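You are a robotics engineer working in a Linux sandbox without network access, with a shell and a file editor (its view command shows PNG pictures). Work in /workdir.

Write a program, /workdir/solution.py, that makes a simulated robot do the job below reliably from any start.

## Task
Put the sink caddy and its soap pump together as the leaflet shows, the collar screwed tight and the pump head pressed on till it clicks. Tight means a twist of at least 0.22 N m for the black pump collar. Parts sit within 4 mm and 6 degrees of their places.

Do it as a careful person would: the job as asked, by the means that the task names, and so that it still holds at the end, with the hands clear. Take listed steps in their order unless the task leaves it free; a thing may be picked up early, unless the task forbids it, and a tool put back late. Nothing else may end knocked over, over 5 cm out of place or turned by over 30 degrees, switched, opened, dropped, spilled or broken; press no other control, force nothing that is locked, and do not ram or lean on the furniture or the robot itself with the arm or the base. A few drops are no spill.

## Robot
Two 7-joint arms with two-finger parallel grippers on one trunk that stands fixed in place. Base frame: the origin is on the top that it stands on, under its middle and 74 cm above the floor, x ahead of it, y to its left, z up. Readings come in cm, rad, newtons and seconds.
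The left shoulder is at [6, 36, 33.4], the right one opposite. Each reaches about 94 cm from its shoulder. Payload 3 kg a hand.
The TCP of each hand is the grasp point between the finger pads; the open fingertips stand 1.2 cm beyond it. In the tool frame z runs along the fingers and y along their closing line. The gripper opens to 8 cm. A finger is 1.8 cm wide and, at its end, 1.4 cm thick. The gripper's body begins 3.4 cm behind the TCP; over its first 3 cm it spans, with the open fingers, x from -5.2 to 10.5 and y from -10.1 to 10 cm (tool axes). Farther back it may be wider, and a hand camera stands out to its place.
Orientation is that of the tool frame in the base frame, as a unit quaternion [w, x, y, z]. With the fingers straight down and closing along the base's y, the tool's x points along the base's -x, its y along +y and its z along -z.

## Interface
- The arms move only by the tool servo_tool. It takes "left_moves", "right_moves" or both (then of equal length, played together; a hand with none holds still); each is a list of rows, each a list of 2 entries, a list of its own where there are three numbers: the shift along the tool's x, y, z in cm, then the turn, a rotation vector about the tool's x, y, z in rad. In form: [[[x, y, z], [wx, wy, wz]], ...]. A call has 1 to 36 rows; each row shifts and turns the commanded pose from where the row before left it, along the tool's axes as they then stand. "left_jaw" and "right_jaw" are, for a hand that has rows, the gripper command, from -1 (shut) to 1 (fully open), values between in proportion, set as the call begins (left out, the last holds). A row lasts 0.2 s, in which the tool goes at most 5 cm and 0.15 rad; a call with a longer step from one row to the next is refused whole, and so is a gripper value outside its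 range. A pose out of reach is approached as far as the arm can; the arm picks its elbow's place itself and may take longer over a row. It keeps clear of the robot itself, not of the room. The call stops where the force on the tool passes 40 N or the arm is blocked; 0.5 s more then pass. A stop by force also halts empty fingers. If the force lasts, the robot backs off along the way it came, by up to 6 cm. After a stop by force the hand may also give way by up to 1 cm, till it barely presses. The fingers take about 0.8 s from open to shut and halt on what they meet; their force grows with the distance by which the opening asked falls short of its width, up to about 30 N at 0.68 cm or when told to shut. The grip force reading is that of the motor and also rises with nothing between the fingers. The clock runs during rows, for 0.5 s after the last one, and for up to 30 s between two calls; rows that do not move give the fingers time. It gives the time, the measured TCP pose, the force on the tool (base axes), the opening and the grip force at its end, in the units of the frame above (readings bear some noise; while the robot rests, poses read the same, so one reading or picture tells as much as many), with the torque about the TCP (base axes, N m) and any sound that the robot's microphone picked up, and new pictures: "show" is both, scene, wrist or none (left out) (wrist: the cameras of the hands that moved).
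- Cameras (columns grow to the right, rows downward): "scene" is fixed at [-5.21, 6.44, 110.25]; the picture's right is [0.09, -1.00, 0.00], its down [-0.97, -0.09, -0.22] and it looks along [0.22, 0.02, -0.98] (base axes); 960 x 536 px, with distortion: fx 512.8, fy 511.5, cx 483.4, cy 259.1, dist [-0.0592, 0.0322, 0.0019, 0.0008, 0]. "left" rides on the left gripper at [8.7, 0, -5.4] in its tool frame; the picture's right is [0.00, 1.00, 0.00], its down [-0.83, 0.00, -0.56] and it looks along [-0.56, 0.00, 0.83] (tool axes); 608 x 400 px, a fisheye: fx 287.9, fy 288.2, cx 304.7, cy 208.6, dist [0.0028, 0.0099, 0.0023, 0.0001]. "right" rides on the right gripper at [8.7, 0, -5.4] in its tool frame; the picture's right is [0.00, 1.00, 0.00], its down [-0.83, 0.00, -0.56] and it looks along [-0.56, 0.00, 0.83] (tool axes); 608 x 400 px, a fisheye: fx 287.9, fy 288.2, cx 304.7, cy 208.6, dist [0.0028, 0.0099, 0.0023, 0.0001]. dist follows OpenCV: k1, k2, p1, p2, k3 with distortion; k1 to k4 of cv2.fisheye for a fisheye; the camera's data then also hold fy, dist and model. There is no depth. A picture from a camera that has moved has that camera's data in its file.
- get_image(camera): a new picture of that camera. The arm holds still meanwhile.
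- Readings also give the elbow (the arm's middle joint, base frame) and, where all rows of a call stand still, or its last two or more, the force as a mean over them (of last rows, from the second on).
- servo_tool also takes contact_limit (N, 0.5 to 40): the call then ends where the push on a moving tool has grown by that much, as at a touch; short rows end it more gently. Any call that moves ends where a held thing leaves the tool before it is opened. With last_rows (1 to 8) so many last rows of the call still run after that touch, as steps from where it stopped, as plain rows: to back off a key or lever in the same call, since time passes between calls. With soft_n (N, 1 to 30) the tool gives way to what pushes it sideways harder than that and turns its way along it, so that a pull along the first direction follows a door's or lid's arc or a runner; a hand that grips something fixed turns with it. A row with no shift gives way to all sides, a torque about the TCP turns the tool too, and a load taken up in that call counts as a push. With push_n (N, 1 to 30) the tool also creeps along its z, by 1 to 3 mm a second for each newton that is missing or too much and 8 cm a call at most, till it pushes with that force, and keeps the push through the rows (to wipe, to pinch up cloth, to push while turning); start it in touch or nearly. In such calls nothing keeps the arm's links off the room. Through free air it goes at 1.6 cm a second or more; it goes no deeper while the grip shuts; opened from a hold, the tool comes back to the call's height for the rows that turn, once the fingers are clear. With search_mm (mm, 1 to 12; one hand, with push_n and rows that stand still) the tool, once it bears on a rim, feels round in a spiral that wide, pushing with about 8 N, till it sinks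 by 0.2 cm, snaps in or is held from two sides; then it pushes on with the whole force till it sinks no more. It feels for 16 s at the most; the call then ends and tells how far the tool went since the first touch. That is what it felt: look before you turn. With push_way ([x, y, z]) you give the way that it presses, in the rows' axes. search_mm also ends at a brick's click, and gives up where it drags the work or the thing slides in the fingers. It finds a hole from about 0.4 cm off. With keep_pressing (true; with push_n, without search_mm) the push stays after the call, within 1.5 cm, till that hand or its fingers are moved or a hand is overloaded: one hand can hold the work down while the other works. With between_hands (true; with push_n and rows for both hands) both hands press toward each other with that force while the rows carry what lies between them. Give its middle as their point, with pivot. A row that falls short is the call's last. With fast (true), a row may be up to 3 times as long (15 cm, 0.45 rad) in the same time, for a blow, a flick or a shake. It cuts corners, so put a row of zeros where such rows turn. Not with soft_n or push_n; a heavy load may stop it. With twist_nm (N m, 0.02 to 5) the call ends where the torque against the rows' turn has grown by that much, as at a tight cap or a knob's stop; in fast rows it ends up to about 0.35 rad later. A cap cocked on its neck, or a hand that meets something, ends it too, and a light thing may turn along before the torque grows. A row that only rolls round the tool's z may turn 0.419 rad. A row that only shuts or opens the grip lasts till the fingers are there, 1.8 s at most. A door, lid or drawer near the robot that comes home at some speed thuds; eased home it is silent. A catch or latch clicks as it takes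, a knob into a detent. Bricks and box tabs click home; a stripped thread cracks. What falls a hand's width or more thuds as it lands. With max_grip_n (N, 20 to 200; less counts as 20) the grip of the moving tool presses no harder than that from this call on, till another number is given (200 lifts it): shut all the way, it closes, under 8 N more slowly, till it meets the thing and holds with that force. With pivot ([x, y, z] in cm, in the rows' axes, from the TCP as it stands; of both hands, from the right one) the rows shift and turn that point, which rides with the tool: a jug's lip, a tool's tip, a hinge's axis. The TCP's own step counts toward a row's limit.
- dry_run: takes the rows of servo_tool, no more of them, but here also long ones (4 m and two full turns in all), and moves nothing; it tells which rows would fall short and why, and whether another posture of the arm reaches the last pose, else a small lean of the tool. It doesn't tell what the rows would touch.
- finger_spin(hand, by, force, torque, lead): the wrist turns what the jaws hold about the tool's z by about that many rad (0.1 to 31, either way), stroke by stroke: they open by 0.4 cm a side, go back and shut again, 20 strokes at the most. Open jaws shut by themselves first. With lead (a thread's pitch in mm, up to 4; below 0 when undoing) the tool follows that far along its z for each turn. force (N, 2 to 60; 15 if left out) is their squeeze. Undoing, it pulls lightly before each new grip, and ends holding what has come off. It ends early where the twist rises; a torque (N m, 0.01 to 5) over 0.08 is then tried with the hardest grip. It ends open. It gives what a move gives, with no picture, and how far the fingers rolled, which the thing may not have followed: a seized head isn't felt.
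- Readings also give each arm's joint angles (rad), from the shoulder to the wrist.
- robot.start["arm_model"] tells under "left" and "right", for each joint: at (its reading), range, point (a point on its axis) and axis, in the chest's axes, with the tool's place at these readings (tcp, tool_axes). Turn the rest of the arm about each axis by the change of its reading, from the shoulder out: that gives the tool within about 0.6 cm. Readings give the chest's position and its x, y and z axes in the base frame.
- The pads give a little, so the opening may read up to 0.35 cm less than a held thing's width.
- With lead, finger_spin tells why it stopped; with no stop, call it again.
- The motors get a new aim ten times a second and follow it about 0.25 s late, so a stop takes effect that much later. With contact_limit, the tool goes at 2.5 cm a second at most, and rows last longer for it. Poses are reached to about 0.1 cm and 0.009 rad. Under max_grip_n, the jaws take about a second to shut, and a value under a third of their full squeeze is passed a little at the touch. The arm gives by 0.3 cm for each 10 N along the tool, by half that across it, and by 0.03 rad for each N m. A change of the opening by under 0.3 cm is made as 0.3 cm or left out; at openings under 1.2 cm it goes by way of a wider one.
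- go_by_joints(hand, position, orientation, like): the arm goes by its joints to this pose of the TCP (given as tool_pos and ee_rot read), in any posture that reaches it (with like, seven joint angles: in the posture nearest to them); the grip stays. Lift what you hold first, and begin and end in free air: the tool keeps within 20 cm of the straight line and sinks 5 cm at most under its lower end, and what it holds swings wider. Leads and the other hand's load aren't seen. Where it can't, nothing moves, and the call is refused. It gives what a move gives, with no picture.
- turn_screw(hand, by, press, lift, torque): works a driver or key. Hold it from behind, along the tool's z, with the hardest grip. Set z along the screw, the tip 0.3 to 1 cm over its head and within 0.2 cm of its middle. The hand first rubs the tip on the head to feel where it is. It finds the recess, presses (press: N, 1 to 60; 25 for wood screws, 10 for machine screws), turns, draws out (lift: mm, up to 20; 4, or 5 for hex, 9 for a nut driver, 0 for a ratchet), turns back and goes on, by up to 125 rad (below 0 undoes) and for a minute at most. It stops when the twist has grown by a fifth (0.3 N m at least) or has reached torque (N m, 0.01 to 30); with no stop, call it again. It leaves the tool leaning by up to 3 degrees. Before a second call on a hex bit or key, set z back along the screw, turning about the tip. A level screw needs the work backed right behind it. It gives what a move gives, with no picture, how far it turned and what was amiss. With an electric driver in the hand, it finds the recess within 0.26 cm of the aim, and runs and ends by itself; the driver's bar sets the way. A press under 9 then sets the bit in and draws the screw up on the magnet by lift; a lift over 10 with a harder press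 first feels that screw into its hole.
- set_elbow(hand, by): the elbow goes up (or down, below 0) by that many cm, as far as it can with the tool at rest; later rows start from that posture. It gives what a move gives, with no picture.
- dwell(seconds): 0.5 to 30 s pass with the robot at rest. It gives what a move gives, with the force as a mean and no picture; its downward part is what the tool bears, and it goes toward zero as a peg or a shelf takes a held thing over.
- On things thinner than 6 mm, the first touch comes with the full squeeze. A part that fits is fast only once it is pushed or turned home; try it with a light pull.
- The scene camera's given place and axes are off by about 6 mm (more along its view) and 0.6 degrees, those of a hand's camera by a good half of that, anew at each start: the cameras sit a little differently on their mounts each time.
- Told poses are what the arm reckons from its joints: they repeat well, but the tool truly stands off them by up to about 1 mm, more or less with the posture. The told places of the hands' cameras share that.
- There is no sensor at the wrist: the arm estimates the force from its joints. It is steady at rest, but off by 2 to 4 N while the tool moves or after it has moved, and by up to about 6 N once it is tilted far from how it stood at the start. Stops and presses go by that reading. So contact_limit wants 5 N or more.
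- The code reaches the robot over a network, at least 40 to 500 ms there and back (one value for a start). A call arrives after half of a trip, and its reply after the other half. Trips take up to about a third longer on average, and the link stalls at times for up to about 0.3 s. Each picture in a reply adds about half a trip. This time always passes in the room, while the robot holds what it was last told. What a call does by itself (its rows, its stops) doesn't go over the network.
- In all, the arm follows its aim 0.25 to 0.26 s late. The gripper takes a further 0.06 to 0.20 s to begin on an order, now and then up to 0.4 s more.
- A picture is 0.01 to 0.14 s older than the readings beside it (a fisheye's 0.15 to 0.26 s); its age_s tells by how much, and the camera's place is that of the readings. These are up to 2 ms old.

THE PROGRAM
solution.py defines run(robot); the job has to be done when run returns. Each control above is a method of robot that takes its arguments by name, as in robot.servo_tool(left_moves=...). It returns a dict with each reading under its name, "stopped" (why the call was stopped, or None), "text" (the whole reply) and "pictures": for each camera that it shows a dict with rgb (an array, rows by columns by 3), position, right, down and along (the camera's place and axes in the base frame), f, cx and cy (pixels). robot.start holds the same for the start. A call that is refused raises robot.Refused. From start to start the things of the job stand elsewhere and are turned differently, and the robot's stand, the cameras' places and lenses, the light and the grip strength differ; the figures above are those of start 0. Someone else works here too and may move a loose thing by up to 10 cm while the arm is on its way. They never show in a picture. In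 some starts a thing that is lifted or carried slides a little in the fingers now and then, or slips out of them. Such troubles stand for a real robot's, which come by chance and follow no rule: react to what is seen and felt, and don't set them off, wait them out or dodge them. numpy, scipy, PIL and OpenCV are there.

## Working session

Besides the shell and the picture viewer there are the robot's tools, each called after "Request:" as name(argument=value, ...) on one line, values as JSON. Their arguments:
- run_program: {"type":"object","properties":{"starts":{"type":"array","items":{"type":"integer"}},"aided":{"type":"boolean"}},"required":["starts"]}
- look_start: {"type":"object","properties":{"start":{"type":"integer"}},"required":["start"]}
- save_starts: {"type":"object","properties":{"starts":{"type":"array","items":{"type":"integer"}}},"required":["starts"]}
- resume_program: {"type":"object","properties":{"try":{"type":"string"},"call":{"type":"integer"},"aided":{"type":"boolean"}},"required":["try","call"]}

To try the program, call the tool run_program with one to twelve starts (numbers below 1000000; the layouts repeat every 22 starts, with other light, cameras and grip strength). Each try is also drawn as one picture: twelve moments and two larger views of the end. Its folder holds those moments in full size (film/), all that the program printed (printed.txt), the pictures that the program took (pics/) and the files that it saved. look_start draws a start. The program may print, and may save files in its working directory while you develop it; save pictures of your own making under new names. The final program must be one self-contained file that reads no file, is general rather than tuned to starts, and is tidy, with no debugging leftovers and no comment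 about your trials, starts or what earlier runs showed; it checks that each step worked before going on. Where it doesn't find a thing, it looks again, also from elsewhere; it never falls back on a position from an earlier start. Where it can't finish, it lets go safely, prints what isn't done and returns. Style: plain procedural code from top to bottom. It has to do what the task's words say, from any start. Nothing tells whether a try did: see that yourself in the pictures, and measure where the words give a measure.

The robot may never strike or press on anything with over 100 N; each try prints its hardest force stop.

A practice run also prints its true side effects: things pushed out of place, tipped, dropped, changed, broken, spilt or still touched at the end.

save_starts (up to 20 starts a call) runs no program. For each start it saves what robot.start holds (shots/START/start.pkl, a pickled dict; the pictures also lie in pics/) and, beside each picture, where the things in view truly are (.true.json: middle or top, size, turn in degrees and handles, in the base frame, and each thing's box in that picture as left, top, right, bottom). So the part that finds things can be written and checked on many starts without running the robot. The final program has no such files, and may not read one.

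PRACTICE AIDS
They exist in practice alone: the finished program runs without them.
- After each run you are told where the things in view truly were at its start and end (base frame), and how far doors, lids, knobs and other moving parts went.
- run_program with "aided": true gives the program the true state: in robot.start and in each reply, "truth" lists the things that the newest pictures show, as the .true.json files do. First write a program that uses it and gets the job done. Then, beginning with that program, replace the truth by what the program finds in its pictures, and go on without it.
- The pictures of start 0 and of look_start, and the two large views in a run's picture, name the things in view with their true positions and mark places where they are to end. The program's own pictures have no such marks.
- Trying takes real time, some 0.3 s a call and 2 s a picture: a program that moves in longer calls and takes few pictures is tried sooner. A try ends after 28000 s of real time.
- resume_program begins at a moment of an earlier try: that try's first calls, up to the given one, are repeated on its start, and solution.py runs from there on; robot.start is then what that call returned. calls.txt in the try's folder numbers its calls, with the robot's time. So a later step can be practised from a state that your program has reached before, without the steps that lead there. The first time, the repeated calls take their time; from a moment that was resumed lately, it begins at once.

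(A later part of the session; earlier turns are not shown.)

Request:
run_program(starts=[1022,1023,1024,1025,1026,1027,1028,1029,1030,1031,1032], aided=false)

```text
start 1022: the program ran to its end; ended at 1472 s after 630 calls; force stops 0; side effects: none; picture: runs/028_start1022/film.png
truly, at the start (base frame, cm): square soap bottle middle [38.4, 50.6, 6.6], turned 98.0 degrees; white pump barrel middle [45.3, 32.6, 6.7], turned -90.0 degrees; steel valve ball middle [36.6, 43.0, 1.5], turned -118.0 degrees; pump spring middle [35.3, 33.4, 1.9], turned 19.0 degrees; pump plunger middle [42.5, 40.3, 3.0], turned 1.0 degrees; square rail post middle [45.6, -12.7, 7.5], turned -5.0 degrees; square rail post middle [45.1, -19.1, 7.5], turned -5.0 degrees; steel cloth rail middle [33.5, -26.0, 2.7], turned -95.0 degrees; slatted drip grid middle [28.4, -12.5, 1.5], turned -171.0 degrees; scouring stone middle [19.5, -24.0, 1.7], turned -92.0 degrees; orange brush cup middle [38.6, -11.3, 2.9], turned -73.0 degrees; wooden palm brush middle [36.6, -19.4, 4.5], turned -95.0 degrees; black pump collar middle [21.9, 54.9, 1.4], turned 17.0 degrees; steel pump head middle [18.0, 36.1, 1.2], turned 101.0 degrees; caddy leaflet middle [64.5, 15.2, 13.3], turned -89.0 degrees; blue pump board middle [36.8, 39.8, 2.5], turned -90.0 degrees
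truly, at the end (base frame, cm): square soap bottle middle [32.6, 20.6, 6.4], turned 90.0 degrees; pump plunger middle [32.6, 20.6, 14.4], turned 153.0 degrees; square rail post middle [37.8, -0.7, 6.9], turned 90.0 degrees; square rail post middle [37.8, 15.3, 6.9], turned 90.0 degrees; steel cloth rail middle [37.7, 7.1, 11.9], turned 0.0 degrees; slatted drip grid middle [32.3, 11.7, 2.5], turned 90.0 degrees; scouring stone middle [32.5, 11.7, 4.5], turned 90.0 degrees; orange brush cup middle [32.2, 2.1, 3.1], turned -167.0 degrees; wooden palm brush middle [32.2, 2.0, 5.2], turned 56.0 degrees; black pump collar middle [32.6, 20.6, 12.4], turned -50.0 degrees; steel pump head middle [30.6, 20.7, 16.5], turned -92.0 degrees; blue pump board middle [36.8, 39.8, 2.5], turned -90.0 degrees; caddy leaflet middle [64.5, 15.2, 13.3], turned -89.0 degrees; blue caddy board middle [35.7, -18.1, 1.4], turned -95.0 degrees
ball: the ball is not where it was
cup: the right hand did not arrive (stopped in row 4 (right hand): the held thing left the
cup: the cup slipped out
The caddy and its pump are put together.
t 1472 cpu 680 calls 628

start 1023: the program ran to its end; ended at 1746 s after 657 calls; force stops 0; side effects: none; picture: runs/028_start1023/film.png
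truly, at the start (base frame, cm): square soap bottle middle [43.9, 47.6, 6.6], turned -9.0 degrees; white pump barrel middle [40.3, 37.6, 6.7], turned -90.0 degrees; steel valve ball middle [28.5, 36.3, 1.5], turned -61.0 degrees; pump spring middle [38.2, 49.4, 1.9], turned -51.0 degrees; pump plunger middle [44.4, 38.8, 3.0], turned -1.0 degrees; square rail post middle [42.1, -7.4, 7.5], turned 1.0 degrees; square rail post middle [42.2, -13.8, 7.5], turned 1.0 degrees; steel cloth rail middle [31.3, -21.9, 2.7], turned -89.0 degrees; slatted drip grid middle [7.5, -18.2, 0.7], turned 87.0 degrees; scouring stone middle [19.1, -8.9, 2.1], turned 135.0 degrees; orange brush cup middle [30.4, -6.0, 2.9], turned 129.0 degrees; wooden palm brush middle [32.0, -15.1, 4.5], turned 120.0 degrees; black pump collar middle [22.4, 59.4, 1.4], turned 66.0 degrees; steel pump head middle [19.3, 41.7, 2.0], turned 154.0 degrees; caddy leaflet middle [58.3, 20.8, 13.3], turned -89.0 degrees; blue pump board middle [31.8, 44.8, 2.5], turned -90.0 degrees
truly, at the end (base frame, cm): square soap bottle middle [27.6, 25.6, 6.4], turned 1.0 degrees; pump plunger middle [27.5, 25.6, 14.4], turned 80.0 degrees; square rail post middle [32.8, 4.3, 6.9], turned 90.0 degrees; square rail post middle [32.8, 20.2, 6.9], turned 90.0 degrees; steel cloth rail middle [32.8, 12.0, 11.9], turned 0.0 degrees; slatted drip grid middle [27.1, 16.7, 2.5], turned -90.0 degrees; scouring stone middle [27.5, 16.7, 4.5], turned -90.0 degrees; orange brush cup middle [27.2, 7.0, 3.1], turned 6.0 degrees; wooden palm brush middle [27.1, 7.0, 5.2], turned -90.0 degrees; black pump collar middle [27.6, 25.6, 12.4], turned 1.0 degrees; steel pump head middle [25.6, 25.7, 16.5], turned -90.0 degrees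; caddy leaflet middle [58.3, 20.8, 13.3], turned -89.0 degrees; blue pump board middle [31.8, 44.8, 2.5], turned -90.0 degrees
spring: the spring is not where it was
spring: the spring cannot be set in as it is held
head: the head cannot be set in as it is held
The caddy and its pump are put together.
t 1746 cpu 694 calls 648

start 1024: the program ran to its end; ended at 1352 s after 622 calls; force stops 0; side effects: none; picture: runs/028_start1024/film.png
truly, at the start (base frame, cm): square soap bottle middle [32.3, 40.4, 6.6], turned 172.0 degrees; white pump barrel middle [45.3, 22.6, 6.7], turned -90.0 degrees; steel valve ball middle [43.0, 26.7, 1.5], turned 40.0 degrees; pump spring middle [40.9, 17.5, 1.1], turned -139.0 degrees; pump plunger middle [35.0, 23.6, 3.0], turned 24.0 degrees; square rail post middle [47.6, -25.2, 7.5], turned 1.0 degrees; square rail post middle [47.7, -31.6, 7.5], turned 1.0 degrees; steel cloth rail middle [36.9, -39.7, 2.7], turned -89.0 degrees; slatted drip grid middle [25.9, -23.9, 1.5], turned 2.0 degrees; scouring stone middle [29.1, -33.8, 2.1], turned 1.0 degrees; orange brush cup middle [40.1, -21.4, 2.9], turned 14.0 degrees; wooden palm brush middle [39.2, -32.8, 4.5], turned -89.0 degrees; black pump collar middle [25.3, 26.6, 2.2], turned 86.0 degrees; caddy leaflet middle [63.7, 2.3, 13.3], turned -90.0 degrees; blue caddy board middle [38.2, -31.6, 1.4], turned -89.0 degrees; blue pump board middle [36.8, 29.8, 2.5], turned -90.0 degrees
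truly, at the end (base frame, cm): square soap bottle middle [32.6, 10.6, 6.4], turned -179.0 degrees; pump plunger middle [32.5, 10.6, 14.4], turned -130.0 degrees; square rail post middle [37.8, -10.7, 6.9], turned 90.0 degrees; square rail post middle [37.8, 5.3, 6.9], turned 90.0 degrees; steel cloth rail middle [37.8, -3.0, 11.9], turned 0.0 degrees; slatted drip grid middle [32.3, 1.7, 2.5], turned 90.0 degrees; scouring stone middle [32.2, 1.4, 4.5], turned 89.0 degrees; orange brush cup middle [32.2, -8.0, 3.1], turned -106.0 degrees; wooden palm brush middle [32.3, -8.2, 5.2], turned 79.0 degrees; black pump collar middle [32.6, 10.6, 12.4], turned 90.0 degrees; steel pump head middle [30.6, 10.6, 16.5], turned -90.0 degrees; blue caddy board middle [38.2, -31.6, 1.4], turned -89.0 degrees; blue pump board middle [36.8, 29.8, 2.5], turned -90.0 degrees
spring: the spring cannot be set in as it is held
The caddy and its pump are put together.
t 1352 cpu 554 calls 619

start 1025: the program ran to its end; ended at 1477 s after 583 calls; force stops 0; side effects: none; picture: runs/028_start1025/film.png
truly, at the start (base frame, cm): square soap bottle middle [41.5, 28.7, 6.6], turned 52.0 degrees; white pump barrel middle [45.3, 17.6, 6.7], turned -90.0 degrees; steel valve ball middle [49.3, 27.1, 1.5], turned 38.0 degrees; pump spring middle [26.6, 14.1, 1.9], turned 113.0 degrees; pump plunger middle [54.0, 23.1, 0.6], turned -90.0 degrees; square rail post middle [46.3, -27.0, 7.5], turned 0.0 degrees; square rail post middle [46.3, -33.4, 7.5], turned 0.0 degrees; steel cloth rail middle [35.3, -41.3, 2.7], turned -90.0 degrees; slatted drip grid middle [29.9, -49.2, 1.1], turned 145.0 degrees; scouring stone middle [25.6, -35.6, 2.1], turned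 -98.0 degrees; orange brush cup middle [45.6, -20.2, 2.6], turned 72.0 degrees; wooden palm brush middle [40.4, -31.5, 4.5], turned 55.0 degrees; black pump collar middle [26.3, 37.6, 1.9], turned -173.0 degrees; steel pump head middle [18.5, 24.0, 1.2], turned 133.0 degrees; caddy leaflet middle [61.9, -4.2, 13.3], turned -90.0 degrees; blue pump board middle [36.8, 24.8, 2.5], turned -90.0 degrees
truly, at the end (base frame, cm): square soap bottle middle [32.6, 5.6, 6.4], turned 91.0 degrees; pump plunger middle [32.5, 5.6, 14.4], turned -88.0 degrees; square rail post middle [37.8, 0.3, 6.9], turned -90.0 degrees; square rail post middle [37.8, -15.7, 6.9], turned 89.0 degrees; steel cloth rail middle [37.7, -8.0, 11.9], turned 0.0 degrees; slatted drip grid middle [32.3, -3.3, 2.5], turned -90.0 degrees; scouring stone middle [32.2, -3.4, 4.5], turned -90.0 degrees; orange brush cup middle [32.1, -13.0, 3.1], turned -76.0 degrees; wooden palm brush middle [32.2, -13.0, 5.2], turned -112.0 degrees; black pump collar middle [32.6, 5.6, 12.4], turned -167.0 degrees; steel pump head middle [30.6, 5.7, 16.5], turned -90.0 degrees; blue caddy board middle [36.8, -33.2, 1.4], turned -90.0 degrees; blue pump board middle [36.8, 24.8, 2.5], turned -90.0 degrees
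brush: no free way for the right arm
The caddy and its pump are put together.
t 1476 cpu 495 calls 579

start 1026: the program ran to its end; ended at 1140 s after 514 calls; force stops 0; side effects: none; picture: runs/028_start1026/film.png
truly, at the start (base frame, cm): square soap bottle middle [29.4, 19.5, 6.6], turned 166.0 degrees; white pump barrel middle [45.3, 22.6, 6.7], turned -90.0 degrees; steel valve ball middle [49.3, 36.2, 1.5], turned 179.0 degrees; pump spring middle [44.1, 29.3, 1.9], turned -5.0 degrees; pump plunger middle [22.6, 17.4, 2.2], turned 74.0 degrees; square rail post middle [46.8, -24.1, 7.5], turned -1.0 degrees; square rail post middle [46.7, -30.5, 7.5], turned -1.0 degrees; steel cloth rail middle [35.5, -38.2, 2.7], turned -91.0 degrees; slatted drip grid middle [28.1, -23.7, 1.5], turned -1.0 degrees; scouring stone middle [17.0, -24.6, 1.3], turned -104.0 degrees; orange brush cup middle [38.3, -23.4, 2.9], turned -91.0 degrees; wooden palm brush middle [34.4, -31.4, 4.5], turned -4.0 degrees; black pump collar middle [30.1, 46.5, 1.4], turned 142.0 degrees; steel pump head middle [28.0, 26.8, 2.0], turned -67.0 degrees; caddy leaflet middle [63.7, 3.2, 13.3], turned -90.0 degrees; blue pump board middle [36.8, 29.8, 2.5], turned -90.0 degrees
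truly, at the end (base frame, cm): square soap bottle middle [32.6, 10.6, 6.4], turned -179.0 degrees; pump plunger middle [32.5, 10.6, 14.4], turned -36.0 degrees; square rail post middle [37.8, -10.7, 6.9], turned 90.0 degrees; square rail post middle [37.8, 5.3, 6.9], turned 90.0 degrees; steel cloth rail middle [37.8, -3.0, 11.9], turned -1.0 degrees; slatted drip grid middle [32.3, 1.7, 2.5], turned 90.0 degrees; scouring stone middle [32.2, 1.6, 4.5], turned 90.0 degrees; orange brush cup middle [32.3, -8.0, 3.1], turned -44.0 degrees; wooden palm brush middle [32.4, -7.9, 5.2], turned 42.0 degrees; black pump collar middle [32.6, 10.6, 12.4], turned 102.0 degrees; steel pump head middle [30.6, 10.6, 16.5], turned -89.0 degrees; blue caddy board middle [37.2, -30.2, 1.4], turned -91.0 degrees; blue pump board middle [36.8, 29.8, 2.5], turned -90.0 degrees
cup: the cup is not where it was
The caddy and its pump are put together.
t 1140 cpu 407 calls 513

start 1027: the program ran to its end; ended at 1347 s after 527 calls; force stops 0; side effects: none; picture: runs/028_start1027/film.png
truly, at the start (base frame, cm): square soap bottle middle [43.1, 49.8, 6.6], turned -112.0 degrees; white pump barrel middle [45.2, 31.9, 6.7], turned -89.0 degrees; steel valve ball middle [51.5, 31.5, 0.7], turned -76.0 degrees; pump spring middle [36.4, 35.5, 1.9], turned 27.0 degrees; pump plunger middle [40.8, 36.1, 3.0], turned 84.0 degrees; square rail post middle [47.2, -12.2, 7.5], turned 2.0 degrees; square rail post middle [47.4, -18.6, 7.5], turned 2.0 degrees; steel cloth rail middle [36.7, -26.9, 2.7], turned -88.0 degrees; slatted drip grid middle [21.2, -12.2, 1.2], turned -54.0 degrees; scouring stone middle [15.2, -25.3, 1.3], turned 4.0 degrees; orange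 brush cup middle [31.3, -10.9, 2.9], turned 147.0 degrees; wooden palm brush middle [47.7, -7.3, 4.5], turned 104.0 degrees; black pump collar middle [22.4, 51.7, 1.8], turned 41.0 degrees; steel pump head middle [25.4, 44.5, 2.0], turned 52.0 degrees; caddy leaflet middle [64.7, 10.1, 13.3], turned -90.0 degrees; blue pump board middle [36.6, 39.0, 2.5], turned -89.0 degrees
truly, at the end (base frame, cm): square soap bottle middle [32.6, 20.5, 6.4], turned -179.0 degrees; pump plunger middle [32.5, 20.5, 14.4], turned -20.0 degrees; square rail post middle [37.8, -0.8, 6.9], turned 90.0 degrees; square rail post middle [37.8, 15.2, 6.9], turned 90.0 degrees; steel cloth rail middle [37.9, 6.9, 11.9], turned 0.0 degrees; slatted drip grid middle [32.2, 11.6, 2.5], turned 90.0 degrees; scouring stone middle [32.2, 11.3, 4.5], turned -93.0 degrees; orange brush cup middle [32.2, 2.0, 3.1], turned -43.0 degrees; wooden palm brush middle [32.1, 1.8, 5.2], turned -27.0 degrees; black pump collar middle [32.6, 20.5, 12.4], turned 12.0 degrees; steel pump head middle [30.6, 20.5, 16.5], turned -90.0 degrees; blue pump board middle [36.6, 39.0, 2.5], turned -89.0 degrees; blue caddy board middle [37.9, -18.7, 1.4], turned -88.0 degrees
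cup: the cup is not where it was
The caddy and its pump are put together.
t 1347 cpu 444 calls 525

start 1028: the program ran to its end; ended at 1348 s after 578 calls; force stops 0; side effects: none; picture: runs/028_start1028/film.png
truly, at the start (base frame, cm): square soap bottle middle [59.5, 29.3, 2.8], turned -6.0 degrees; white pump barrel middle [45.3, 22.6, 6.7], turned -90.0 degrees; steel valve ball middle [45.9, 29.2, 1.5], turned -28.0 degrees; pump spring middle [47.3, 17.0, 1.1], turned -166.0 degrees; pump plunger middle [45.2, 44.5, 0.6], turned 20.0 degrees; square rail post middle [46.3, -22.0, 7.5], turned 0.0 degrees; square rail post middle [46.3, -28.4, 7.5], turned 0.0 degrees; steel cloth rail middle [35.2, -36.3, 2.7], turned -90.0 degrees; slatted drip grid middle [28.8, -24.1, 1.5], turned 127.0 degrees; scouring stone middle [17.5, -20.5, 1.3], turned -141.0 degrees; orange brush cup middle [37.8, -21.4, 2.9], turned -90.0 degrees; wooden palm brush middle [41.1, -31.1, 4.5], turned -172.0 degrees; black pump collar middle [32.0, 40.8, 2.2], turned 134.0 degrees; steel pump head middle [19.7, 28.4, 1.2], turned -55.0 degrees; caddy leaflet middle [63.1, 2.8, 13.3], turned -91.0 degrees; blue pump board middle [36.8, 29.8, 2.5], turned -90.0 degrees
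truly, at the end (base frame, cm): square soap bottle middle [32.6, 10.6, 6.4], turned -91.0 degrees; pump plunger middle [32.6, 10.6, 14.4], turned -150.0 degrees; square rail post middle [37.8, -10.7, 6.9], turned 90.0 degrees; square rail post middle [37.8, 5.3, 6.9], turned 90.0 degrees; steel cloth rail middle [37.8, -3.1, 11.9], turned 0.0 degrees; slatted drip grid middle [32.3, 1.7, 2.5], turned -90.0 degrees; scouring stone middle [32.3, 1.5, 4.5], turned 90.0 degrees; orange brush cup middle [32.1, -8.0, 3.1], turned 136.0 degrees; wooden palm brush middle [32.1, -8.0, 5.2], turned -37.0 degrees; black pump collar middle [32.6, 10.6, 12.4], turned 125.0 degrees; steel pump head middle [30.6, 10.5, 16.5], turned -90.0 degrees; blue pump board middle [36.8, 29.8, 2.5], turned -90.0 degrees; blue caddy board middle [36.8, -28.2, 1.4], turned -90.0 degrees
bottle: no free way for the left arm
bottle: the bottle cannot be set in as it is held
head: no free way for the right arm
The caddy and its pump are put together.
t 1348 cpu 498 calls 578

start 1029: the program ran to its end; ended at 1596 s after 663 calls; force stops 0; side effects: none; picture: runs/028_start1029/film.png
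truly, at the start (base frame, cm): square soap bottle middle [37.8, 43.0, 6.6], turned 67.0 degrees; white pump barrel middle [45.3, 32.6, 6.7], turned -90.0 degrees; steel valve ball middle [31.5, 26.4, 0.7], turned 154.0 degrees; pump spring middle [37.4, 28.7, 1.9], turned -86.0 degrees; pump plunger middle [42.5, 25.3, 0.6], turned 162.0 degrees; square rail post middle [44.1, -13.4, 7.5], turned 3.0 degrees; square rail post middle [44.5, -19.8, 7.5], turned 3.0 degrees; steel cloth rail middle [33.8, -28.3, 2.7], turned -87.0 degrees; slatted drip grid middle [18.0, -16.1, 1.2], turned -2.0 degrees; scouring stone middle [25.9, -22.6, 2.1], turned 3.0 degrees; orange brush cup middle [30.3, -11.3, 2.9], turned 69.0 degrees; wooden palm brush middle [36.0, -21.3, 4.5], turned -87.0 degrees; black pump collar middle [30.5, 49.4, 2.2], turned 17.0 degrees; steel pump head middle [24.1, 41.0, 2.0], turned -136.0 degrees; caddy leaflet middle [62.6, 8.8, 13.3], turned -92.0 degrees; blue pump board middle [36.8, 39.8, 2.5], turned -90.0 degrees
truly, at the end (base frame, cm): square soap bottle middle [32.6, 20.6, 6.4], turned 91.0 degrees; pump plunger middle [32.5, 20.6, 14.4], turned 7.0 degrees; square rail post middle [37.8, -0.7, 6.9], turned 90.0 degrees; square rail post middle [37.8, 15.3, 6.9], turned 90.0 degrees; steel cloth rail middle [37.8, 7.0, 11.9], turned 0.0 degrees; slatted drip grid middle [32.3, 11.7, 2.5], turned -90.0 degrees; scouring stone middle [32.1, 11.7, 4.5], turned 88.0 degrees; orange brush cup middle [32.2, 2.0, 3.1], turned -168.0 degrees; wooden palm brush middle [32.2, 2.0, 5.2], turned 138.0 degrees; black pump collar middle [32.6, 20.6, 12.4], turned -7.0 degrees; steel pump head middle [30.6, 20.7, 16.5], turned -90.0 degrees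; blue pump board middle [36.8, 39.8, 2.5], turned -90.0 degrees; blue caddy board middle [35.0, -20.1, 1.4], turned -87.0 degrees
head: no free way for the right arm
brush: the brush is not where it was
The caddy and its pump are put together.
t 1596 cpu 648 calls 658

start 1030: the program ran to its end; ended at 1179 s after 539 calls; force stops 0; side effects: none; picture: runs/028_start1030/film.png
truly, at the start (base frame, cm): square soap bottle middle [47.4, 29.3, 6.6], turned -152.0 degrees; white pump barrel middle [45.0, 21.6, 6.7], turned -93.0 degrees; steel valve ball middle [39.8, 34.2, 1.5], turned -151.0 degrees; pump spring middle [40.5, 21.3, 1.9], turned -77.0 degrees; pump plunger middle [34.7, 44.2, 0.6], turned 20.0 degrees; square rail post middle [46.3, -22.0, 7.5], turned 0.0 degrees; square rail post middle [46.3, -28.4, 7.5], turned 0.0 degrees; steel cloth rail middle [35.2, -36.3, 2.7], turned -90.0 degrees; slatted drip grid middle [27.6, -22.0, 1.5], turned 0.0 degrees; scouring stone middle [12.5, -20.6, 1.3], turned -137.0 degrees; orange brush cup middle [37.8, -21.4, 2.9], turned -90.0 degrees; wooden palm brush middle [32.6, -29.4, 4.5], turned -14.0 degrees; black pump collar middle [31.1, 27.4, 2.2], turned -69.0 degrees; steel pump head middle [26.4, 43.8, 1.0], turned 140.0 degrees; blue pump board middle [36.9, 29.2, 2.5], turned -93.0 degrees; caddy leaflet middle [63.9, 0.6, 13.3], turned -93.0 degrees
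truly, at the end (base frame, cm): square soap bottle middle [32.6, 10.6, 6.4], turned -179.0 degrees; pump plunger middle [32.5, 10.6, 14.4], turned -24.0 degrees; square rail post middle [37.8, -10.7, 6.9], turned 90.0 degrees; square rail post middle [37.8, 5.3, 6.9], turned 90.0 degrees; steel cloth rail middle [37.9, -3.0, 11.9], turned 0.0 degrees; slatted drip grid middle [32.3, 1.7, 2.5], turned 90.0 degrees; scouring stone middle [32.1, 1.6, 4.5], turned 90.0 degrees; orange brush cup middle [32.3, -8.0, 3.1], turned 103.0 degrees; wooden palm brush middle [32.3, -8.0, 5.2], turned 136.0 degrees; black pump collar middle [32.6, 10.6, 12.4], turned -88.0 degrees; steel pump head middle [30.6, 10.6, 16.5], turned -89.0 degrees; blue pump board middle [36.9, 29.2, 2.5], turned -93.0 degrees; blue caddy board middle [36.8, -28.2, 1.4], turned -90.0 degrees
cup: the cup is not where it was
The caddy and its pump are put together.
t 1179 cpu 415 calls 534

start 1031: the program ran to its end; ended at 1100 s after 497 calls; force stops 0; side effects: none; picture: runs/028_start1031/film.png
truly, at the start (base frame, cm): square soap bottle middle [39.0, 47.0, 6.6], turned 139.0 degrees; white pump barrel middle [45.3, 32.6, 6.7], turned -90.0 degrees; steel valve ball middle [42.1, 27.6, 0.7], turned 89.0 degrees; pump spring middle [21.7, 28.8, 0.7], turned 88.0 degrees; pump plunger middle [44.5, 38.0, 3.0], turned -50.0 degrees; square rail post middle [47.8, -12.5, 7.5], turned -1.0 degrees; square rail post middle [47.7, -18.9, 7.5], turned -1.0 degrees; steel cloth rail middle [36.5, -26.6, 2.7], turned -91.0 degrees; slatted drip grid middle [29.1, -12.2, 1.5], turned -1.0 degrees; scouring stone middle [15.0, -15.3, 1.3], turned 86.0 degrees; orange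 brush cup middle [42.1, -17.4, 2.9], turned -78.0 degrees; wooden palm brush middle [34.1, -20.6, 4.5], turned -163.0 degrees; black pump collar middle [30.9, 44.8, 2.2], turned -23.0 degrees; steel pump head middle [19.3, 48.9, 1.2], turned 84.0 degrees; caddy leaflet middle [64.9, 18.9, 13.3], turned -90.0 degrees; blue caddy board middle [38.2, -18.5, 1.4], turned -91.0 degrees
truly, at the end (base frame, cm): square soap bottle middle [32.6, 20.6, 6.4], turned 91.0 degrees; pump plunger middle [32.5, 20.6, 14.4], turned -171.0 degrees; square rail post middle [37.8, -0.7, 6.9], turned 90.0 degrees; square rail post middle [37.8, 15.2, 6.9], turned 90.0 degrees; steel cloth rail middle [37.8, 7.0, 11.9], turned 0.0 degrees; slatted drip grid middle [32.3, 11.7, 2.5], turned -90.0 degrees; scouring stone middle [32.0, 11.5, 4.5], turned -89.0 degrees; orange brush cup middle [32.2, 2.1, 3.1], turned 118.0 degrees; wooden palm brush middle [32.1, 2.1, 5.2], turned -28.0 degrees; black pump collar middle [32.6, 20.6, 12.4], turned -44.0 degrees; steel pump head middle [30.6, 20.7, 16.5], turned -90.0 degrees; blue pump board middle [36.8, 39.8, 2.5], turned -90.0 degrees; caddy leaflet middle [64.9, 18.9, 13.3], turned -90.0 degrees; blue caddy board middle [38.2, -18.5, 1.4], turned -91.0 degrees
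The caddy and its pump are put together.
t 1100 cpu 373 calls 495

start 1032: the program ran to its end; ended at 1388 s after 546 calls; force stops 0; side effects: none; picture: runs/028_start1032/film.png
truly, at the start (base frame, cm): square soap bottle middle [47.5, 43.3, 6.6], turned -77.0 degrees; white pump barrel middle [45.5, 31.8, 6.7], turned -88.0 degrees; steel valve ball middle [36.7, 39.0, 1.5], turned 106.0 degrees; pump spring middle [38.8, 28.3, 1.9], turned -21.0 degrees; pump plunger middle [50.0, 28.3, 3.0], turned 168.0 degrees; square rail post middle [43.0, -14.0, 7.5], turned 9.0 degrees; square rail post middle [43.9, -20.4, 7.5], turned 9.0 degrees; steel cloth rail middle [34.2, -29.8, 2.7], turned -81.0 degrees; slatted drip grid middle [24.5, -16.8, 1.5], turned 9.0 degrees; scouring stone middle [19.1, -25.7, 1.8], turned 142.0 degrees; orange brush cup middle [31.2, -23.8, 2.9], turned 126.0 degrees; wooden palm brush middle [43.3, -8.8, 4.5], turned 163.0 degrees; black pump collar middle [32.1, 33.9, 2.2], turned 163.0 degrees; steel pump head middle [30.5, 49.2, 2.0], turned -145.0 degrees; caddy leaflet middle [63.5, 6.7, 13.3], turned -92.0 degrees; blue pump board middle [36.7, 38.6, 2.5], turned -88.0 degrees
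truly, at the end (base frame, cm): square soap bottle middle [32.6, 20.6, 6.4], turned -89.0 degrees; pump plunger middle [32.5, 20.7, 14.4], turned 54.0 degrees; square rail post middle [37.8, 15.3, 6.9], turned -90.0 degrees; square rail post middle [37.8, -0.7, 6.9], turned 90.0 degrees; steel cloth rail middle [37.8, 6.9, 11.9], turned -1.0 degrees; slatted drip grid middle [32.3, 11.7, 2.5], turned -90.0 degrees; scouring stone middle [32.0, 11.6, 4.5], turned 90.0 degrees; orange brush cup middle [32.2, 2.1, 3.1], turned -97.0 degrees; wooden palm brush middle [32.0, 2.0, 5.2], turned -3.0 degrees; black pump collar middle [32.6, 20.6, 12.4], turned 124.0 degrees; steel pump head middle [30.6, 20.7, 16.5], turned -89.0 degrees; blue pump board middle [36.7, 38.6, 2.5], turned -88.0 degrees; blue caddy board middle [34.5, -21.6, 1.4], turned -81.0 degrees
The caddy and its pump are put together.
t 1388 cpu 440 calls 543
```

```bash
cd /workdir; cp solution.py /tmp/sol_028.py; cp -r src /tmp/src_028; cat dev/lg.sh; for s in 1022 1023 1024 1025 1026 1027 1028 1029 1030 1031 1032; do echo == $s; grep -E "after.*stone|pushed stone" runs/028_start$s/log.txt | cut -c1-220; done
```

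```text
#!/bin/bash
# lg.sh DIR [pattern] : compact log
grep -a -E "${2:-.}" /workdir/runs/$1/log.txt | sed -E 's/array|np.float64//g; s/ +/ /g; s/\[ /[/g; s/ \]/]/g; s/ r[0-9]+\]/]/; s/, /,/g' | cut -c1-${3:-230}
== 1022
[583 t1344 r3461] after stone [31.93 11.55  4.42] s0.65 lean[0.09 0.15] 0.58 [0.58 0.53 0.18] [-0.16  0.03  0.04] 0.02 TRUE 
[613 t1403 r3572] after stone [32.03 11.71  4.36] s0.57 lean[-0.7  -0.16] 0.49 [0.49 0.45 0.46] [-0.25  0.03 -0.03] 0.04 TRUE 
[616 t1435 r3618] pushed stone right 8 [1. 0. 0.] 1.05 [-0.  0. -1.] None [-0.6  1.2 -0.4] [ 0.01  0.01 -0.07]
[619 t1437 r3628] after stone [32.55 11.77  4.41] s0.66 lean[-0.77 -0.02] 0.6 [0.6  0.56 0.55] [0.31 0.06 0.02] 0.01 TRUE 
== 1023
[606 t1628 r3811] after stone [27.61 16.7   4.51] s0.75 lean[-0.1  -0.37] 0.73 [0.72 0.67 0.35] [0.32 0.09 0.01] 0.01 TRUE 
[638 t1707 r3938] after stone [27.51 16.72  4.55] s0.70 lean[-0.48  0.72] 0.66 [0.66 0.61 0.61] [0.31 0.11 0.05] 0.02 TRUE 
== 1024
[572 t1234 r3186] after stone [32.24  1.24  4.54] s0.72 lean[0.11 0.17] 0.68 [0.67 0.62 0.2 ] [ 0.01 -0.36  0.05] 0.02 TRUE 
[576 t1255 r3223] pushed stone left 0 [-0.  1. -0.] 1.16 [ 0.57  0.   -0.82] None [0.5 0.2 0.7] [ 0.04 -0.06  0.  ]
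[580 t1260 r3238] after stone [32.25  1.44  4.56] s0.70 lean[-0.18  0.09] 0.66 [0.66 0.61 0.61] [ 0.03 -0.15  0.06] 0.02 TRUE 
[610 t1323 r3369] after stone [32.18  1.45  4.48] s0.66 lean[-0.53 -0.18] 0.6 [0.6  0.54 0.55] [-0.01 -0.19 -0.02] 0.03 TRUE 
== 1025
[532 t1338 r3147] after stone [32.1  -3.49  4.52] s0.72 lean[-0.34  0.27] 0.68 [0.68 0.63 0.32] [ 0.02 -0.    0.04] 0.01 TRUE 
[567 t1435 r3355] after stone [32.15 -3.45  4.54] s0.76 lean[-0.55  0.5 ] 0.72 [0.74 0.66 0.66] [0.04 0.01 0.06] 0.01 TRUE 
== 1026
[463 t991 r2444] after stone [31.69  1.63  4.42] s0.67 lean[-0.35  0.47] 0.65 [0.48 0.59 0.18] [-0.43  0.02  0.05] 0.01 TRUE 
[468 t1022 r2508] pushed stone left 8 [ 1. -0.  0.] 1.23 [-0.12  0.12 -0.98] None [-2.4  1.  -1. ] [ 0.06 -0.07  0.06]
[471 t1024 r2523] after stone [31.97  1.5   4.43] s0.72 lean[-0.22  0.36] 0.71 [0.74 0.68 0.68] [-0.23  0.01  0.05] 0.02 TRUE 
[474 t1059 r2601] pushed stone left 8 [ 1. -0.  0.] 1.03 [ 0.    0.17 -0.98] None [-2.7  0.2  2.5] [ 0.01 -0.04  0.04]
[477 t1061 r2617] after stone [32.21  1.48  4.42] s0.77 lean[-0.1   0.23] 0.76 [0.76 0.7  0.7 ] [0.01 0.02 0.05] 0.01 TRUE 
[505 t1116 r2759] after stone [32.26  1.6   4.45] s0.77 lean[-0.12  0.06] 0.77 [0.76 0.7  0.7 ] [0.01 0.03 0.08] 0.01 TRUE 
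== 1027
[487 t1247 r3095] after stone [32.14 11.28  4.57] s0.68 lean[-0.03  0.45] 0.64 [0.64 0.6  0.21] [-0.01 -0.14  0.04] 0.06 TRUE 
[517 t1312 r3223] after stone [32.21 11.37  4.54] s0.73 lean[ 0.09 -2.06] 0.7 [0.69 0.65 0.66] [ 0.01 -0.17  0.01] 0.04 TRUE 
== 1028
[524 t1202 r2981] after stone [32.03  1.48  4.52] s0.72 lean[-0.22 -0.33] 0.69 [0.68 0.63 0.43] [-0.2  -0.    0.03] 0.02 TRUE 
[554 t1261 r3106] after stone [31.93  1.58  4.4 ] s0.64 lean[-0.13 -0.29] 0.61 [0.61 0.57 0.57] [-0.25 -0.03 -0.08] 0.04 TRUE 
[557 t1297 r3159] pushed stone right 8 [ 1. -0.  0.] 1.05 [ 0.  0. -1.] None [-0.3  0.9  0.7] [-0.07 -0.05  0.04]
[560 t1300 r3174] after stone [32.29  1.56  4.48] s0.74 lean[-0.1  -0.21] 0.72 [0.72 0.66 0.65] [ 0.12 -0.01 -0.  ] 0.0 TRUE 
== 1029
[593 t1422 r3458] after stone [31.9  11.71  4.45] s0.68 lean[-0.29 -0.26] 0.62 [0.62 0.58 0.15] [-0.23  0.07  0.03] 0.03 TRUE 
[601 t1464 r3522] pushed stone right 8 [ 1. -0. -0.] 1.03 [ 0.  0. -1.] None [-3.1 -1.5 -1.9] [ 0.03 -0.01  0.01]
[605 t1471 r3535] after stone [32.04 11.72  4.43] s0.75 lean[-0.46 -0.  ] 0.73 [0.73 0.67 0.67] [-0.1   0.08  0.02] 0.03 TRUE 
[650 t1566 r3700] after stone [32.06 11.8   4.47] s0.71 lean[-0.72  0.42] 0.67 [0.53 0.53 0.62] [-0.09  0.12  0.06] 0.04 TRUE 
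== 1030
[487 t1062 r2718] after stone [31.76  1.58  4.51] s0.68 lean[-0.33  0.28] 0.64 [0.64 0.59 0.22] [-0.31 -0.    0.06] 0.03 TRUE 
[492 t1096 r2781] pushed stone left 8 [ 1. -0.  0.] 1.11 [ 0.    0.17 -0.98] None [-1.1  0.1  0.6] [ 0.02 -0.01 -0.01]
[495 t1098 r2792] after stone [32.14  1.54  4.49] s0.74 lean[-0.14  0.05] 0.72 [0.72 0.67 0.67] [-0.09 -0.02  0.04] 0.0 TRUE 
[524 t1152 r2924] after stone [31.97  1.64  4.42] s0.56 lean[-0.99  0.41] 0.55 [0.56 0.49 0.51] [-0.15 -0.02 -0.03] 0.02 TRUE 
== 1031
[455 t1007 r2502] after stone [31.96 11.54  4.6 ] s0.78 lean[-0.07 -0.16] 0.74 [0.74 0.69 0.25] [-0.18 -0.08  0.08] 0.02 TRUE 
[486 t1074 r2668] after stone [31.96 11.47  4.5 ] s0.72 lean[-0.06 -0.65] 0.71 [0.72 0.67 0.67] [-0.17 -0.19 -0.02] 0.02 TRUE 
== 1032
[503 t1280 r3007] after stone [31.96 11.71  4.38] s0.71 lean[-0.1  -0.21] 0.68 [0.68 0.62 0.22] [-0.2   0.03 -0.01] 0.01 TRUE 
[533 t1347 r3123] after stone [32.03 11.74  4.43] s0.66 lean[0.13 0.3 ] 0.64 [0.63 0.59 0.59] [-0.21  0.04  0.04] 0.01 TRUE 
```

```bash
cd /workdir; for s in 1023 1024 1028; do echo == $s; grep -B7 -A3 -E "TROUBLE.*cannot be set" runs/028_start$s/log.txt | cut -c1-260; done
```

```text
== 1023
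[137 t341 r1153] watch left 4.41 [37.5  33.31 11.82] [ 0.08 -0.1  -0.02  2.82  0.13  0.68  0.21]
[139 t351 r1164] search spring 0.55 [34.07 43.36  1.85] 0.02 TRUE 
[139 t351 r1193] plan spring ('left', np.float64(5.0), array([-0.13,  0.  ,  2.53]), array([ 0.26,  0.  , -0.97]), array([-0.21, -0.05, -0.01,  2.84, -0.09,  0.62, -3.26]))
[142 t371 r1212] confirm spring [34.05 43.34  1.85] s0.73 lean[-0.16  0.04] 0.65 0.55 [0.   0.73 0.63] TRUE 
[144 t374 r1217] confirm spring [34.06 43.33  1.89] s0.70 lean[-0.41 -0.37] 0.65 0.55 [0.   0.71 0.61] TRUE 
[146 t378 r1221] gripped spring 1.32 1.45 [ 1.6 -1.3  0.4]
[148 t380 r1226] in hand spring 0.7 (np.float64(0.7), array([-0.14, -0.01, -0.06]), -3)
[148 t380 r1231] TROUBLE spring the spring cannot be set in as it is held 
[150 t384 r1261] aside spring [15.01 15.85  0.05] [0. 0. 1.]
[151 t384 r1278] in hand spring 0.74 (np.float64(0.74), array([-0.11, -0.01, -0.08]), -2) (np.float64(0.61), array([ 0.07, -0.  , -0.24]), 5)
[152 t403 r1291] REFUSED go_by_joints it found no way there; nothing moved left [ 0.33 -0.2  -0.03  2.91 -1.4   0.12 -1.67] [ 0.64 -0.09 -0.08  2.6  -1.94 -0.18 -0.85]
--
[320 t988 r2468]   try head [35.89 47.37  2.5 ] 0.46 [36.36 47.83  1.94] 2
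[320 t988 r2468] search head 0.46 [36.36 47.83  1.94] 0.0 TRUE 
[320 t988 r2470] plan head ('left', np.float64(7.1), array([0.13, 0.  , 1.78]), array([-0.26,  0.  , -0.97]), array([ 0.59,  0.2 , -0.54,  2.66,  2.54, -0.24,  1.71]))
[324 t1002 r2485] confirm head [36.37 47.79  1.97] s0.79 lean[0.39 0.27] 0.78 0.46 [0.   0.79 0.69] TRUE 
[326 t1005 r2490] confirm head [36.36 47.8   2.02] s0.78 lean[0.37 0.26] 0.75 0.46 [0.   0.77 0.67] TRUE 
[328 t1009 r2495] gripped head 2.5 2.6 [-0.5 -2.  -1.4]
[330 t1011 r2501] in hand head 0.8 (np.float64(0.8), array([ 0.01,  0.01, -0.16]), 1) (np.float64(0.71), array([-0.13,  0.01, -0.07]), 0)
[330 t1011 r2501] TROUBLE head the head cannot be set in as it is held 
[332 t1015 r2512] aside head [13.73 13.85  0.1 ] [0. 0. 1.]
[333 t1015 r2520] in hand head 0.78 (np.float64(0.78), array([ 0.01,  0.01, -0.16]), 1) (np.float64(0.67), array([-0.14,  0.01, -0.06]), 0)
[333 t1015 r2527] REFUSED go_by_joints it found no way there; nothing moved left [ 0.41  0.27 -0.42  2.61  2.52 -0.21  1.71] [ 0.22 -0.04  0.13  2.58  2.31  0.02  0.94]
== 1024
[142 t251 r914] plan spring ('left', np.float64(1.5), array([-0.13,  0.  ,  2.53]), array([ 0.26,  0.  , -0.97]), array([ 0.43,  0.18, -0.02,  2.55,  0.29,  0.64, -2.7 ]))
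[145 t261 r925] confirm spring [40.69 17.47  1.05] s0.68 lean[-0.1   0.19] 0.63 0.52 [0.   0.68 0.59] TRUE 
[147 t263 r928] confirm spring [40.65 17.43  1.07] s0.68 lean[-0.48  0.38] 0.64 0.52 [0.   0.67 0.58] TRUE 
[149 t267 r931] gripped spring 1.35 1.45 [ 0.2 -0.3  0.6]
[151 t268 r934] in hand spring 0.44 (np.float64(0.44), array([ 0.13,  0.  , -0.05]), 5) (np.float64(0.42), array([ 0.14,  0.01, -0.09]), 12)
[155 t275 r948] in hand spring 0.76 (np.float64(0.46), array([0.06, 0.01, 0.01]), 2) (np.float64(0.6), array([ 0.06, -0.01, -1.89]), 8) (np.float64(0.45), array([ 0.49, -0.  , -0.57]), 16)
[155 t275 r948] base [33.97  0.8   1.22] -0.0 0.65 0.84 1351.14 
[155 t275 r951] TROUBLE spring the spring cannot be set in as it is held 
[163 t322 r1240] watch right 4.66 [22.7  -7.63 23.13] [ 1.09 -0.37 -0.05  2.7  -0.02  1.07 -3.13]
[165 t328 r1255] watch right 5.9 [ 30.88 -28.51  13.18] [ 0.2   0.02 -0.09  2.67  0.28  1.21  0.17]
[167 t335 r1267] watch right 7.6 [15.48  1.93 17.55] [ 1.69 -0.13 -0.44  2.64  0.24  0.77  0.81]
== 1028
[59 t151 r728] aside bottle [18.   -2.74  2.9 ] [0. 1. 0.]
[63 t172 r746] confirm bottle [59.45 29.26  2.84] s0.90 lean[56.99 -5.86] 0.9 0.59 [0.   0.9  0.81] TRUE 
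[65 t175 r751] confirm bottle [59.4  29.27  2.88] s0.94 lean[56.99 -5.9 ] 0.94 0.59 [0.   0.94 0.84] TRUE 
[67 t179 r756] gripped bottle 5.59 5.6 [-3.2 -0.1  5. ]
[69 t180 r762] in hand bottle 0.89 (np.float64(0.89), array([-0.04, -0.02, -0.07]), 0) (np.float64(0.82), array([-0.04, -0.02, -0.09]), 0)
[69 t180 r774] TROUBLE bottle no free way for the left arm 
[72 t193 r795] in hand bottle 0.88 (np.float64(0.88), array([-0.04, -0.02, -0.08]), 0) (np.float64(0.8), array([-0.04, -0.02, -0.09]), 0)
[72 t193 r795] TROUBLE bottle the bottle cannot be set in as it is held 
[74 t195 r813] aside bottle [18.   -2.74  2.9 ] [0. 1. 0.]
[75 t195 r825] in hand bottle 0.88 (np.float64(0.88), array([-0.04, -0.02, -0.07]), 0) (np.float64(0.8), array([-0.04, -0.02, -0.08]), 0)
[79 t220 r869] in hand bottle 0.94 (np.float64(0.94), array([-0.06, -0.  , -0.08]), 0) (np.float64(0.8), array([-0.03,  0.  , -0.11]), -1) (np.float64(0.8), array([-0.02,  0.  , -0.1 ]), 0)
```

View /workdir/runs/028_start1023/film.png

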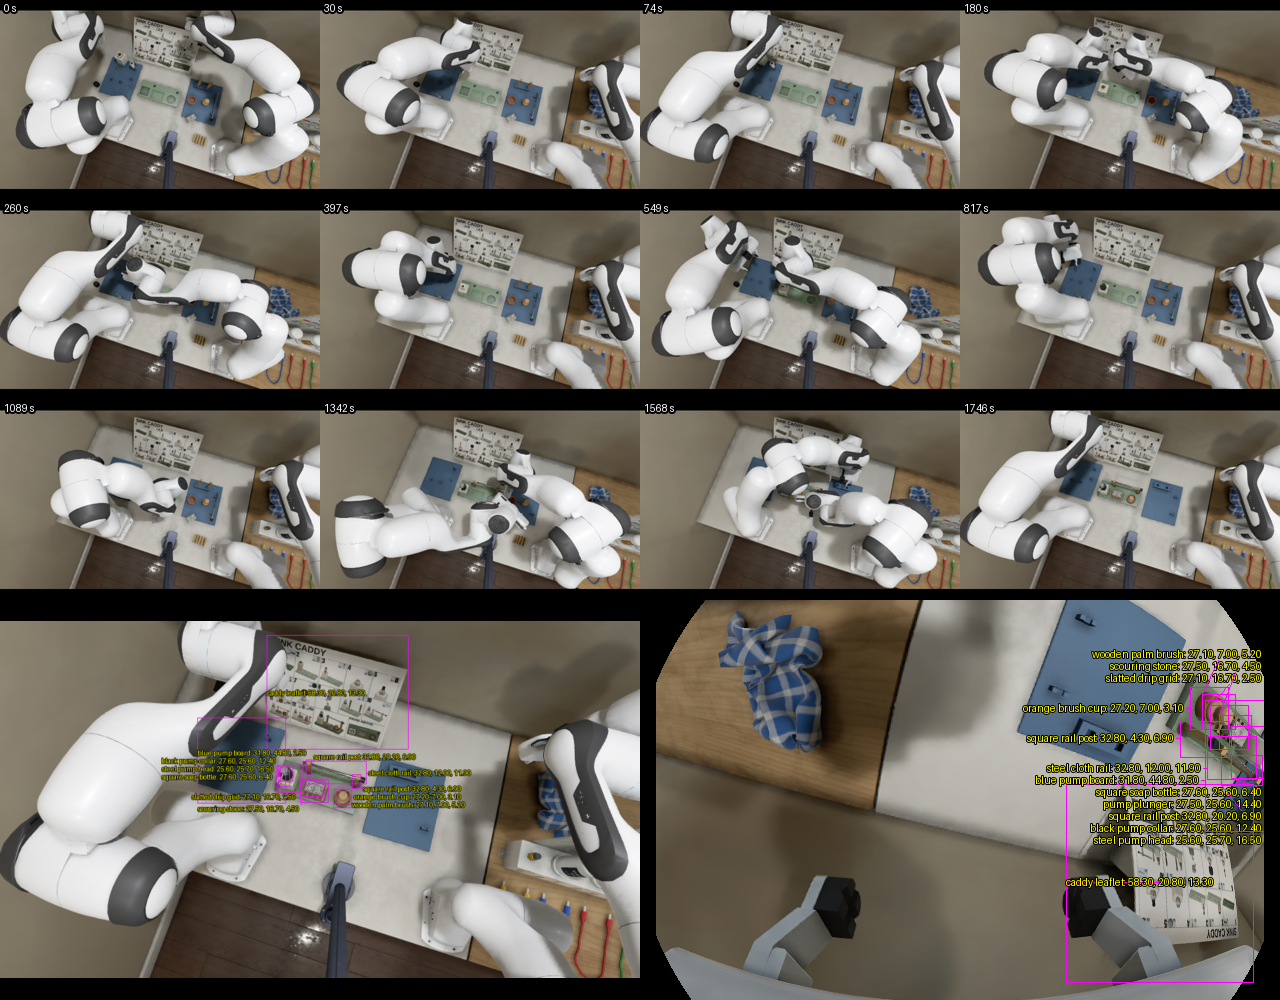

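```bash
cd /workdir; sed -n 147,215p src/50_arm.py; cat /tmp/m/aw.py; ls runs/028_start1023/ck*
```

```text
def arms_apart(hand, balls, others):
    """The room between the arm's balls and the other arm in any of its postures."""
    arm, other = world.arms[hand], world.arms[OTHER[hand]]
    theirs = ball_places(OTHER[hand], others)
    apart = cdist(balls[:, arm.link > 1].reshape(-1, 3), theirs.reshape(-1, 3)) - np.tile(other.radius, len(theirs))
    return (apart.min(axis=1).reshape(len(balls), -1) - arm.radius[arm.link > 1]).min(axis=1) - 1.5


def arm_room(hand, joints, tree, others=None):
    """The free room round the arm's links, for each row of joint angles; others are the other arm's angles."""
    arm = world.arms[hand]
    balls = ball_places(hand, joints)
    links, swinging = (arm.link > 1) & (arm.link < 7), arm.link > 1
    room = np.minimum(wall_room(balls) - 1.5, balls[..., 2] - 0.5 - world.floor)
    room = np.minimum(room, np.minimum(tree.query(balls, distance_upper_bound=16)[0], 16) - np.where(arm.link < 6, 2.2, 0.7))
    room = (room - arm.radius)[:, links].min(axis=1)
    mast = np.hypot(balls[..., 0] + 1, balls[..., 1]) - np.where(balls[..., 2] < 25, 7.5, 4.5) - arm.radius
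    apart = arms_apart(hand, balls, joints_now(OTHER[hand]) if others is None else others)
    outer, inner = arm.link >= 5, arm.link <= 1
    folded = np.linalg.norm(balls[:, outer, None] - balls[:, None, inner], axis=3) - arm.radius[inner]
    folded -= (arm.radius + np.select([arm.link == 5, arm.link == 6], [2.6, 2.0], 1.0))[outer, None]
    return np.min([room, mast[:, swinging].min(axis=1), apart, folded.min(axis=(1, 2))], axis=0)


def posture_cost(hand, joints):
    """Low for postures that are far from the joints' limits and free to move every way."""
    arm = world.arms[hand]
    margin = np.minimum(joints - arm.low, arm.high - joints)
    links = link_poses(hand, joints)
    axis = (links[:, :7, :3, :3] @ arm.axis[..., None])[..., 0]
    point = (links[:, :7, :3, :3] @ arm.point[..., None])[..., 0] + links[:, :7, :3, 3]
    rates = np.concatenate([np.cross(axis, (links[:, 7] @ arm.tool)[:, None, :3, 3] - point) / 30, axis], axis=2)
    freedom = np.linalg.svd(rates, compute_uv=False)[:, -1]
    return (3 * np.exp(-margin / 0.12).sum(axis=1) + 3 * np.exp(-freedom / 0.08)
            + 0.15 * (joints[:, [2, 4]] ** 2).sum(axis=1))


def postures(hand, chains, tree, others=None):
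    """For each chain of nearby tool poses, the best joint angles along it and their cost (inf: out of reach)."""
    arm, now = world.arms[hand], joints_now(hand)
    chains = np.asarray(chains)
    seeds = np.array([now, [0, 0, 0, 2.3, 0, 0.8, 0]] + [np.array(seed) * [side, 1, side, 1, side, 1, 1] for side in (-1, 1) for seed in (
        [-0.2, 0.35, 0, 2.85, 2.55, -0.05, 0], [-0.4, 0.3, 0, 2.8, 1.5, 0, 0], [-0.8, 0.3, 1, 2.3, 0, 0.7, 0],
        [-0.9, 0.8, 1.2, 2.0, -1.2, 0.9, 0])])
    goals = np.repeat(chains, len(seeds), axis=0)
    joints = np.tile(seeds, (len(chains), 1))
    fresh = np.arange(len(joints)) % len(seeds) > 0
    bearing = np.arctan2(*(goals[:, 0, 1::-1, 3] - arm.point[0, 1::-1]).T) * arm.axis[0, 2]
    joints[fresh, 0] += bearing[fresh]
    roll = turn_of(inverse(tool_poses(hand, joints)) @ goals[:, 0])[:, 2] * np.sign(arm.axis[6] @ arm.tool[:3, 2])
    centre = (arm.low[6] + arm.high[6]) / 2
    joints[fresh, 6] = (centre + (joints[:, 6] + roll - centre + np.pi) % (2 * np.pi) - np.pi)[fresh]
    cost, route = np.zeros(len(joints)), []
    for k in range(chains.shape[1]):
        good = np.isfinite(cost)
        joints = joints.copy()
        if good.any():
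            joints[good], reached = solve_joints(hand, goals[good, k], joints[good], 14 if k else 50, 0 if k else 0.25)
            room = arm_room(hand, joints[good], tree, others)
            here = posture_cost(hand, joints[good]) + 1.5 * np.exp(-room / 2)
            if k:
                here += 3 * np.maximum(np.abs(joints - route[-1])[good].max(axis=1) - 0.5, 0)
            cost[good] = np.where(reached & (room > 0), np.maximum(cost[good], here), np.inf)
        route.append(joints)
    cost += (0.25 if held_by(hand) else 0.04) * np.abs(route[0] - now).sum(axis=1)
    best = cost.reshape(len(chains), -1).argmin(axis=1) + np.arange(len(chains)) * len(seeds)
    return np.stack(route, axis=1)[best], cost[best]


exec(open('/workdir/dev/lib.py').read())
exec(open('/workdir/dev/harness.py').read())
import re
for d in sorted(glob.glob('/workdir/runs/02[567]_start*')):
    L=open(d+'/log.txt').read().split('\n')
    for i,l in enumerate(L):
        m=re.match(r'\[(\d+) .*TROUBLE (.*) the .* cannot be set in',l)
        if not m: continue
        call,name=int(m[1]),m[2]
        ck=[c for c in sorted(glob.glob(d+'/ck*')) if int(c[-8:-4])<=call][-1]
        dev_restore(ck)
        nxt=[w for w in sorted(glob.glob(d+'/w*.pkl')) if int(w[-8:-4])>call][0]
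        w=pickle.load(open(nxt,'rb'))
        for n,s in w['things'].items(): vars(world.things[n]).update(s)
        t=world.things[name]
        if not t.hand: print(d[-12:],call,name,'not held');continue
        seat=seat_of(name);scene=make_scene([name],seat.on)
        print(d[-12:],call,name,t.hand,[re.sub(r'array|np.float64','',x)[:170] for x in L[max(0,i-8):i] if ' plan ' in x or 'in hand' in x][-2:])
        for label,pose in (('taken',t.taken),('fit',t.pose)):
            g=Record(pose=inverse(pose),width=t.width)
            chains,costs=place_options(t,g,seat,scene)
            b=best_chain(t.hand,chains,costs,around(t.hand))
            tools=shift(-seat.way*seat.early)@seat.pose@alike(t)@g.pose
            print('   ',label,'free',np.isfinite(costs).sum(),'cost %.1f'%b.cost,'room open %.2f shut %.2f'%(hand_room(tools,min(8,t.width+1),scene.all).max(),hand_room(tools,t.width,scene.all).max()),g.pose[:3,3],g.pose[:3,2],'w %.2f'%t.width)
runs/028_start1023/ck_0040.pkl
runs/028_start1023/ck_0066.pkl
runs/028_start1023/ck_0091.pkl
runs/028_start1023/ck_0119.pkl
runs/028_start1023/ck_0210.pkl
runs/028_start1023/ck_0237.pkl
runs/028_start1023/ck_0280.pkl
runs/028_start1023/ck_0394.pkl
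runs/028_start1023/ck_0420.pkl
runs/028_start1023/ck_0447.pkl
runs/028_start1023/ck_0505.pkl
runs/028_start1023/ck_0551.pkl
runs/028_start1023/ck_0579.pkl
runs/028_start1023/ck_0606.pkl
runs/028_start1023/ck_0634.pkl
runs/028_start1023/ck_0638.pkl
runs/028_start1023/ck_0642.pkl
```

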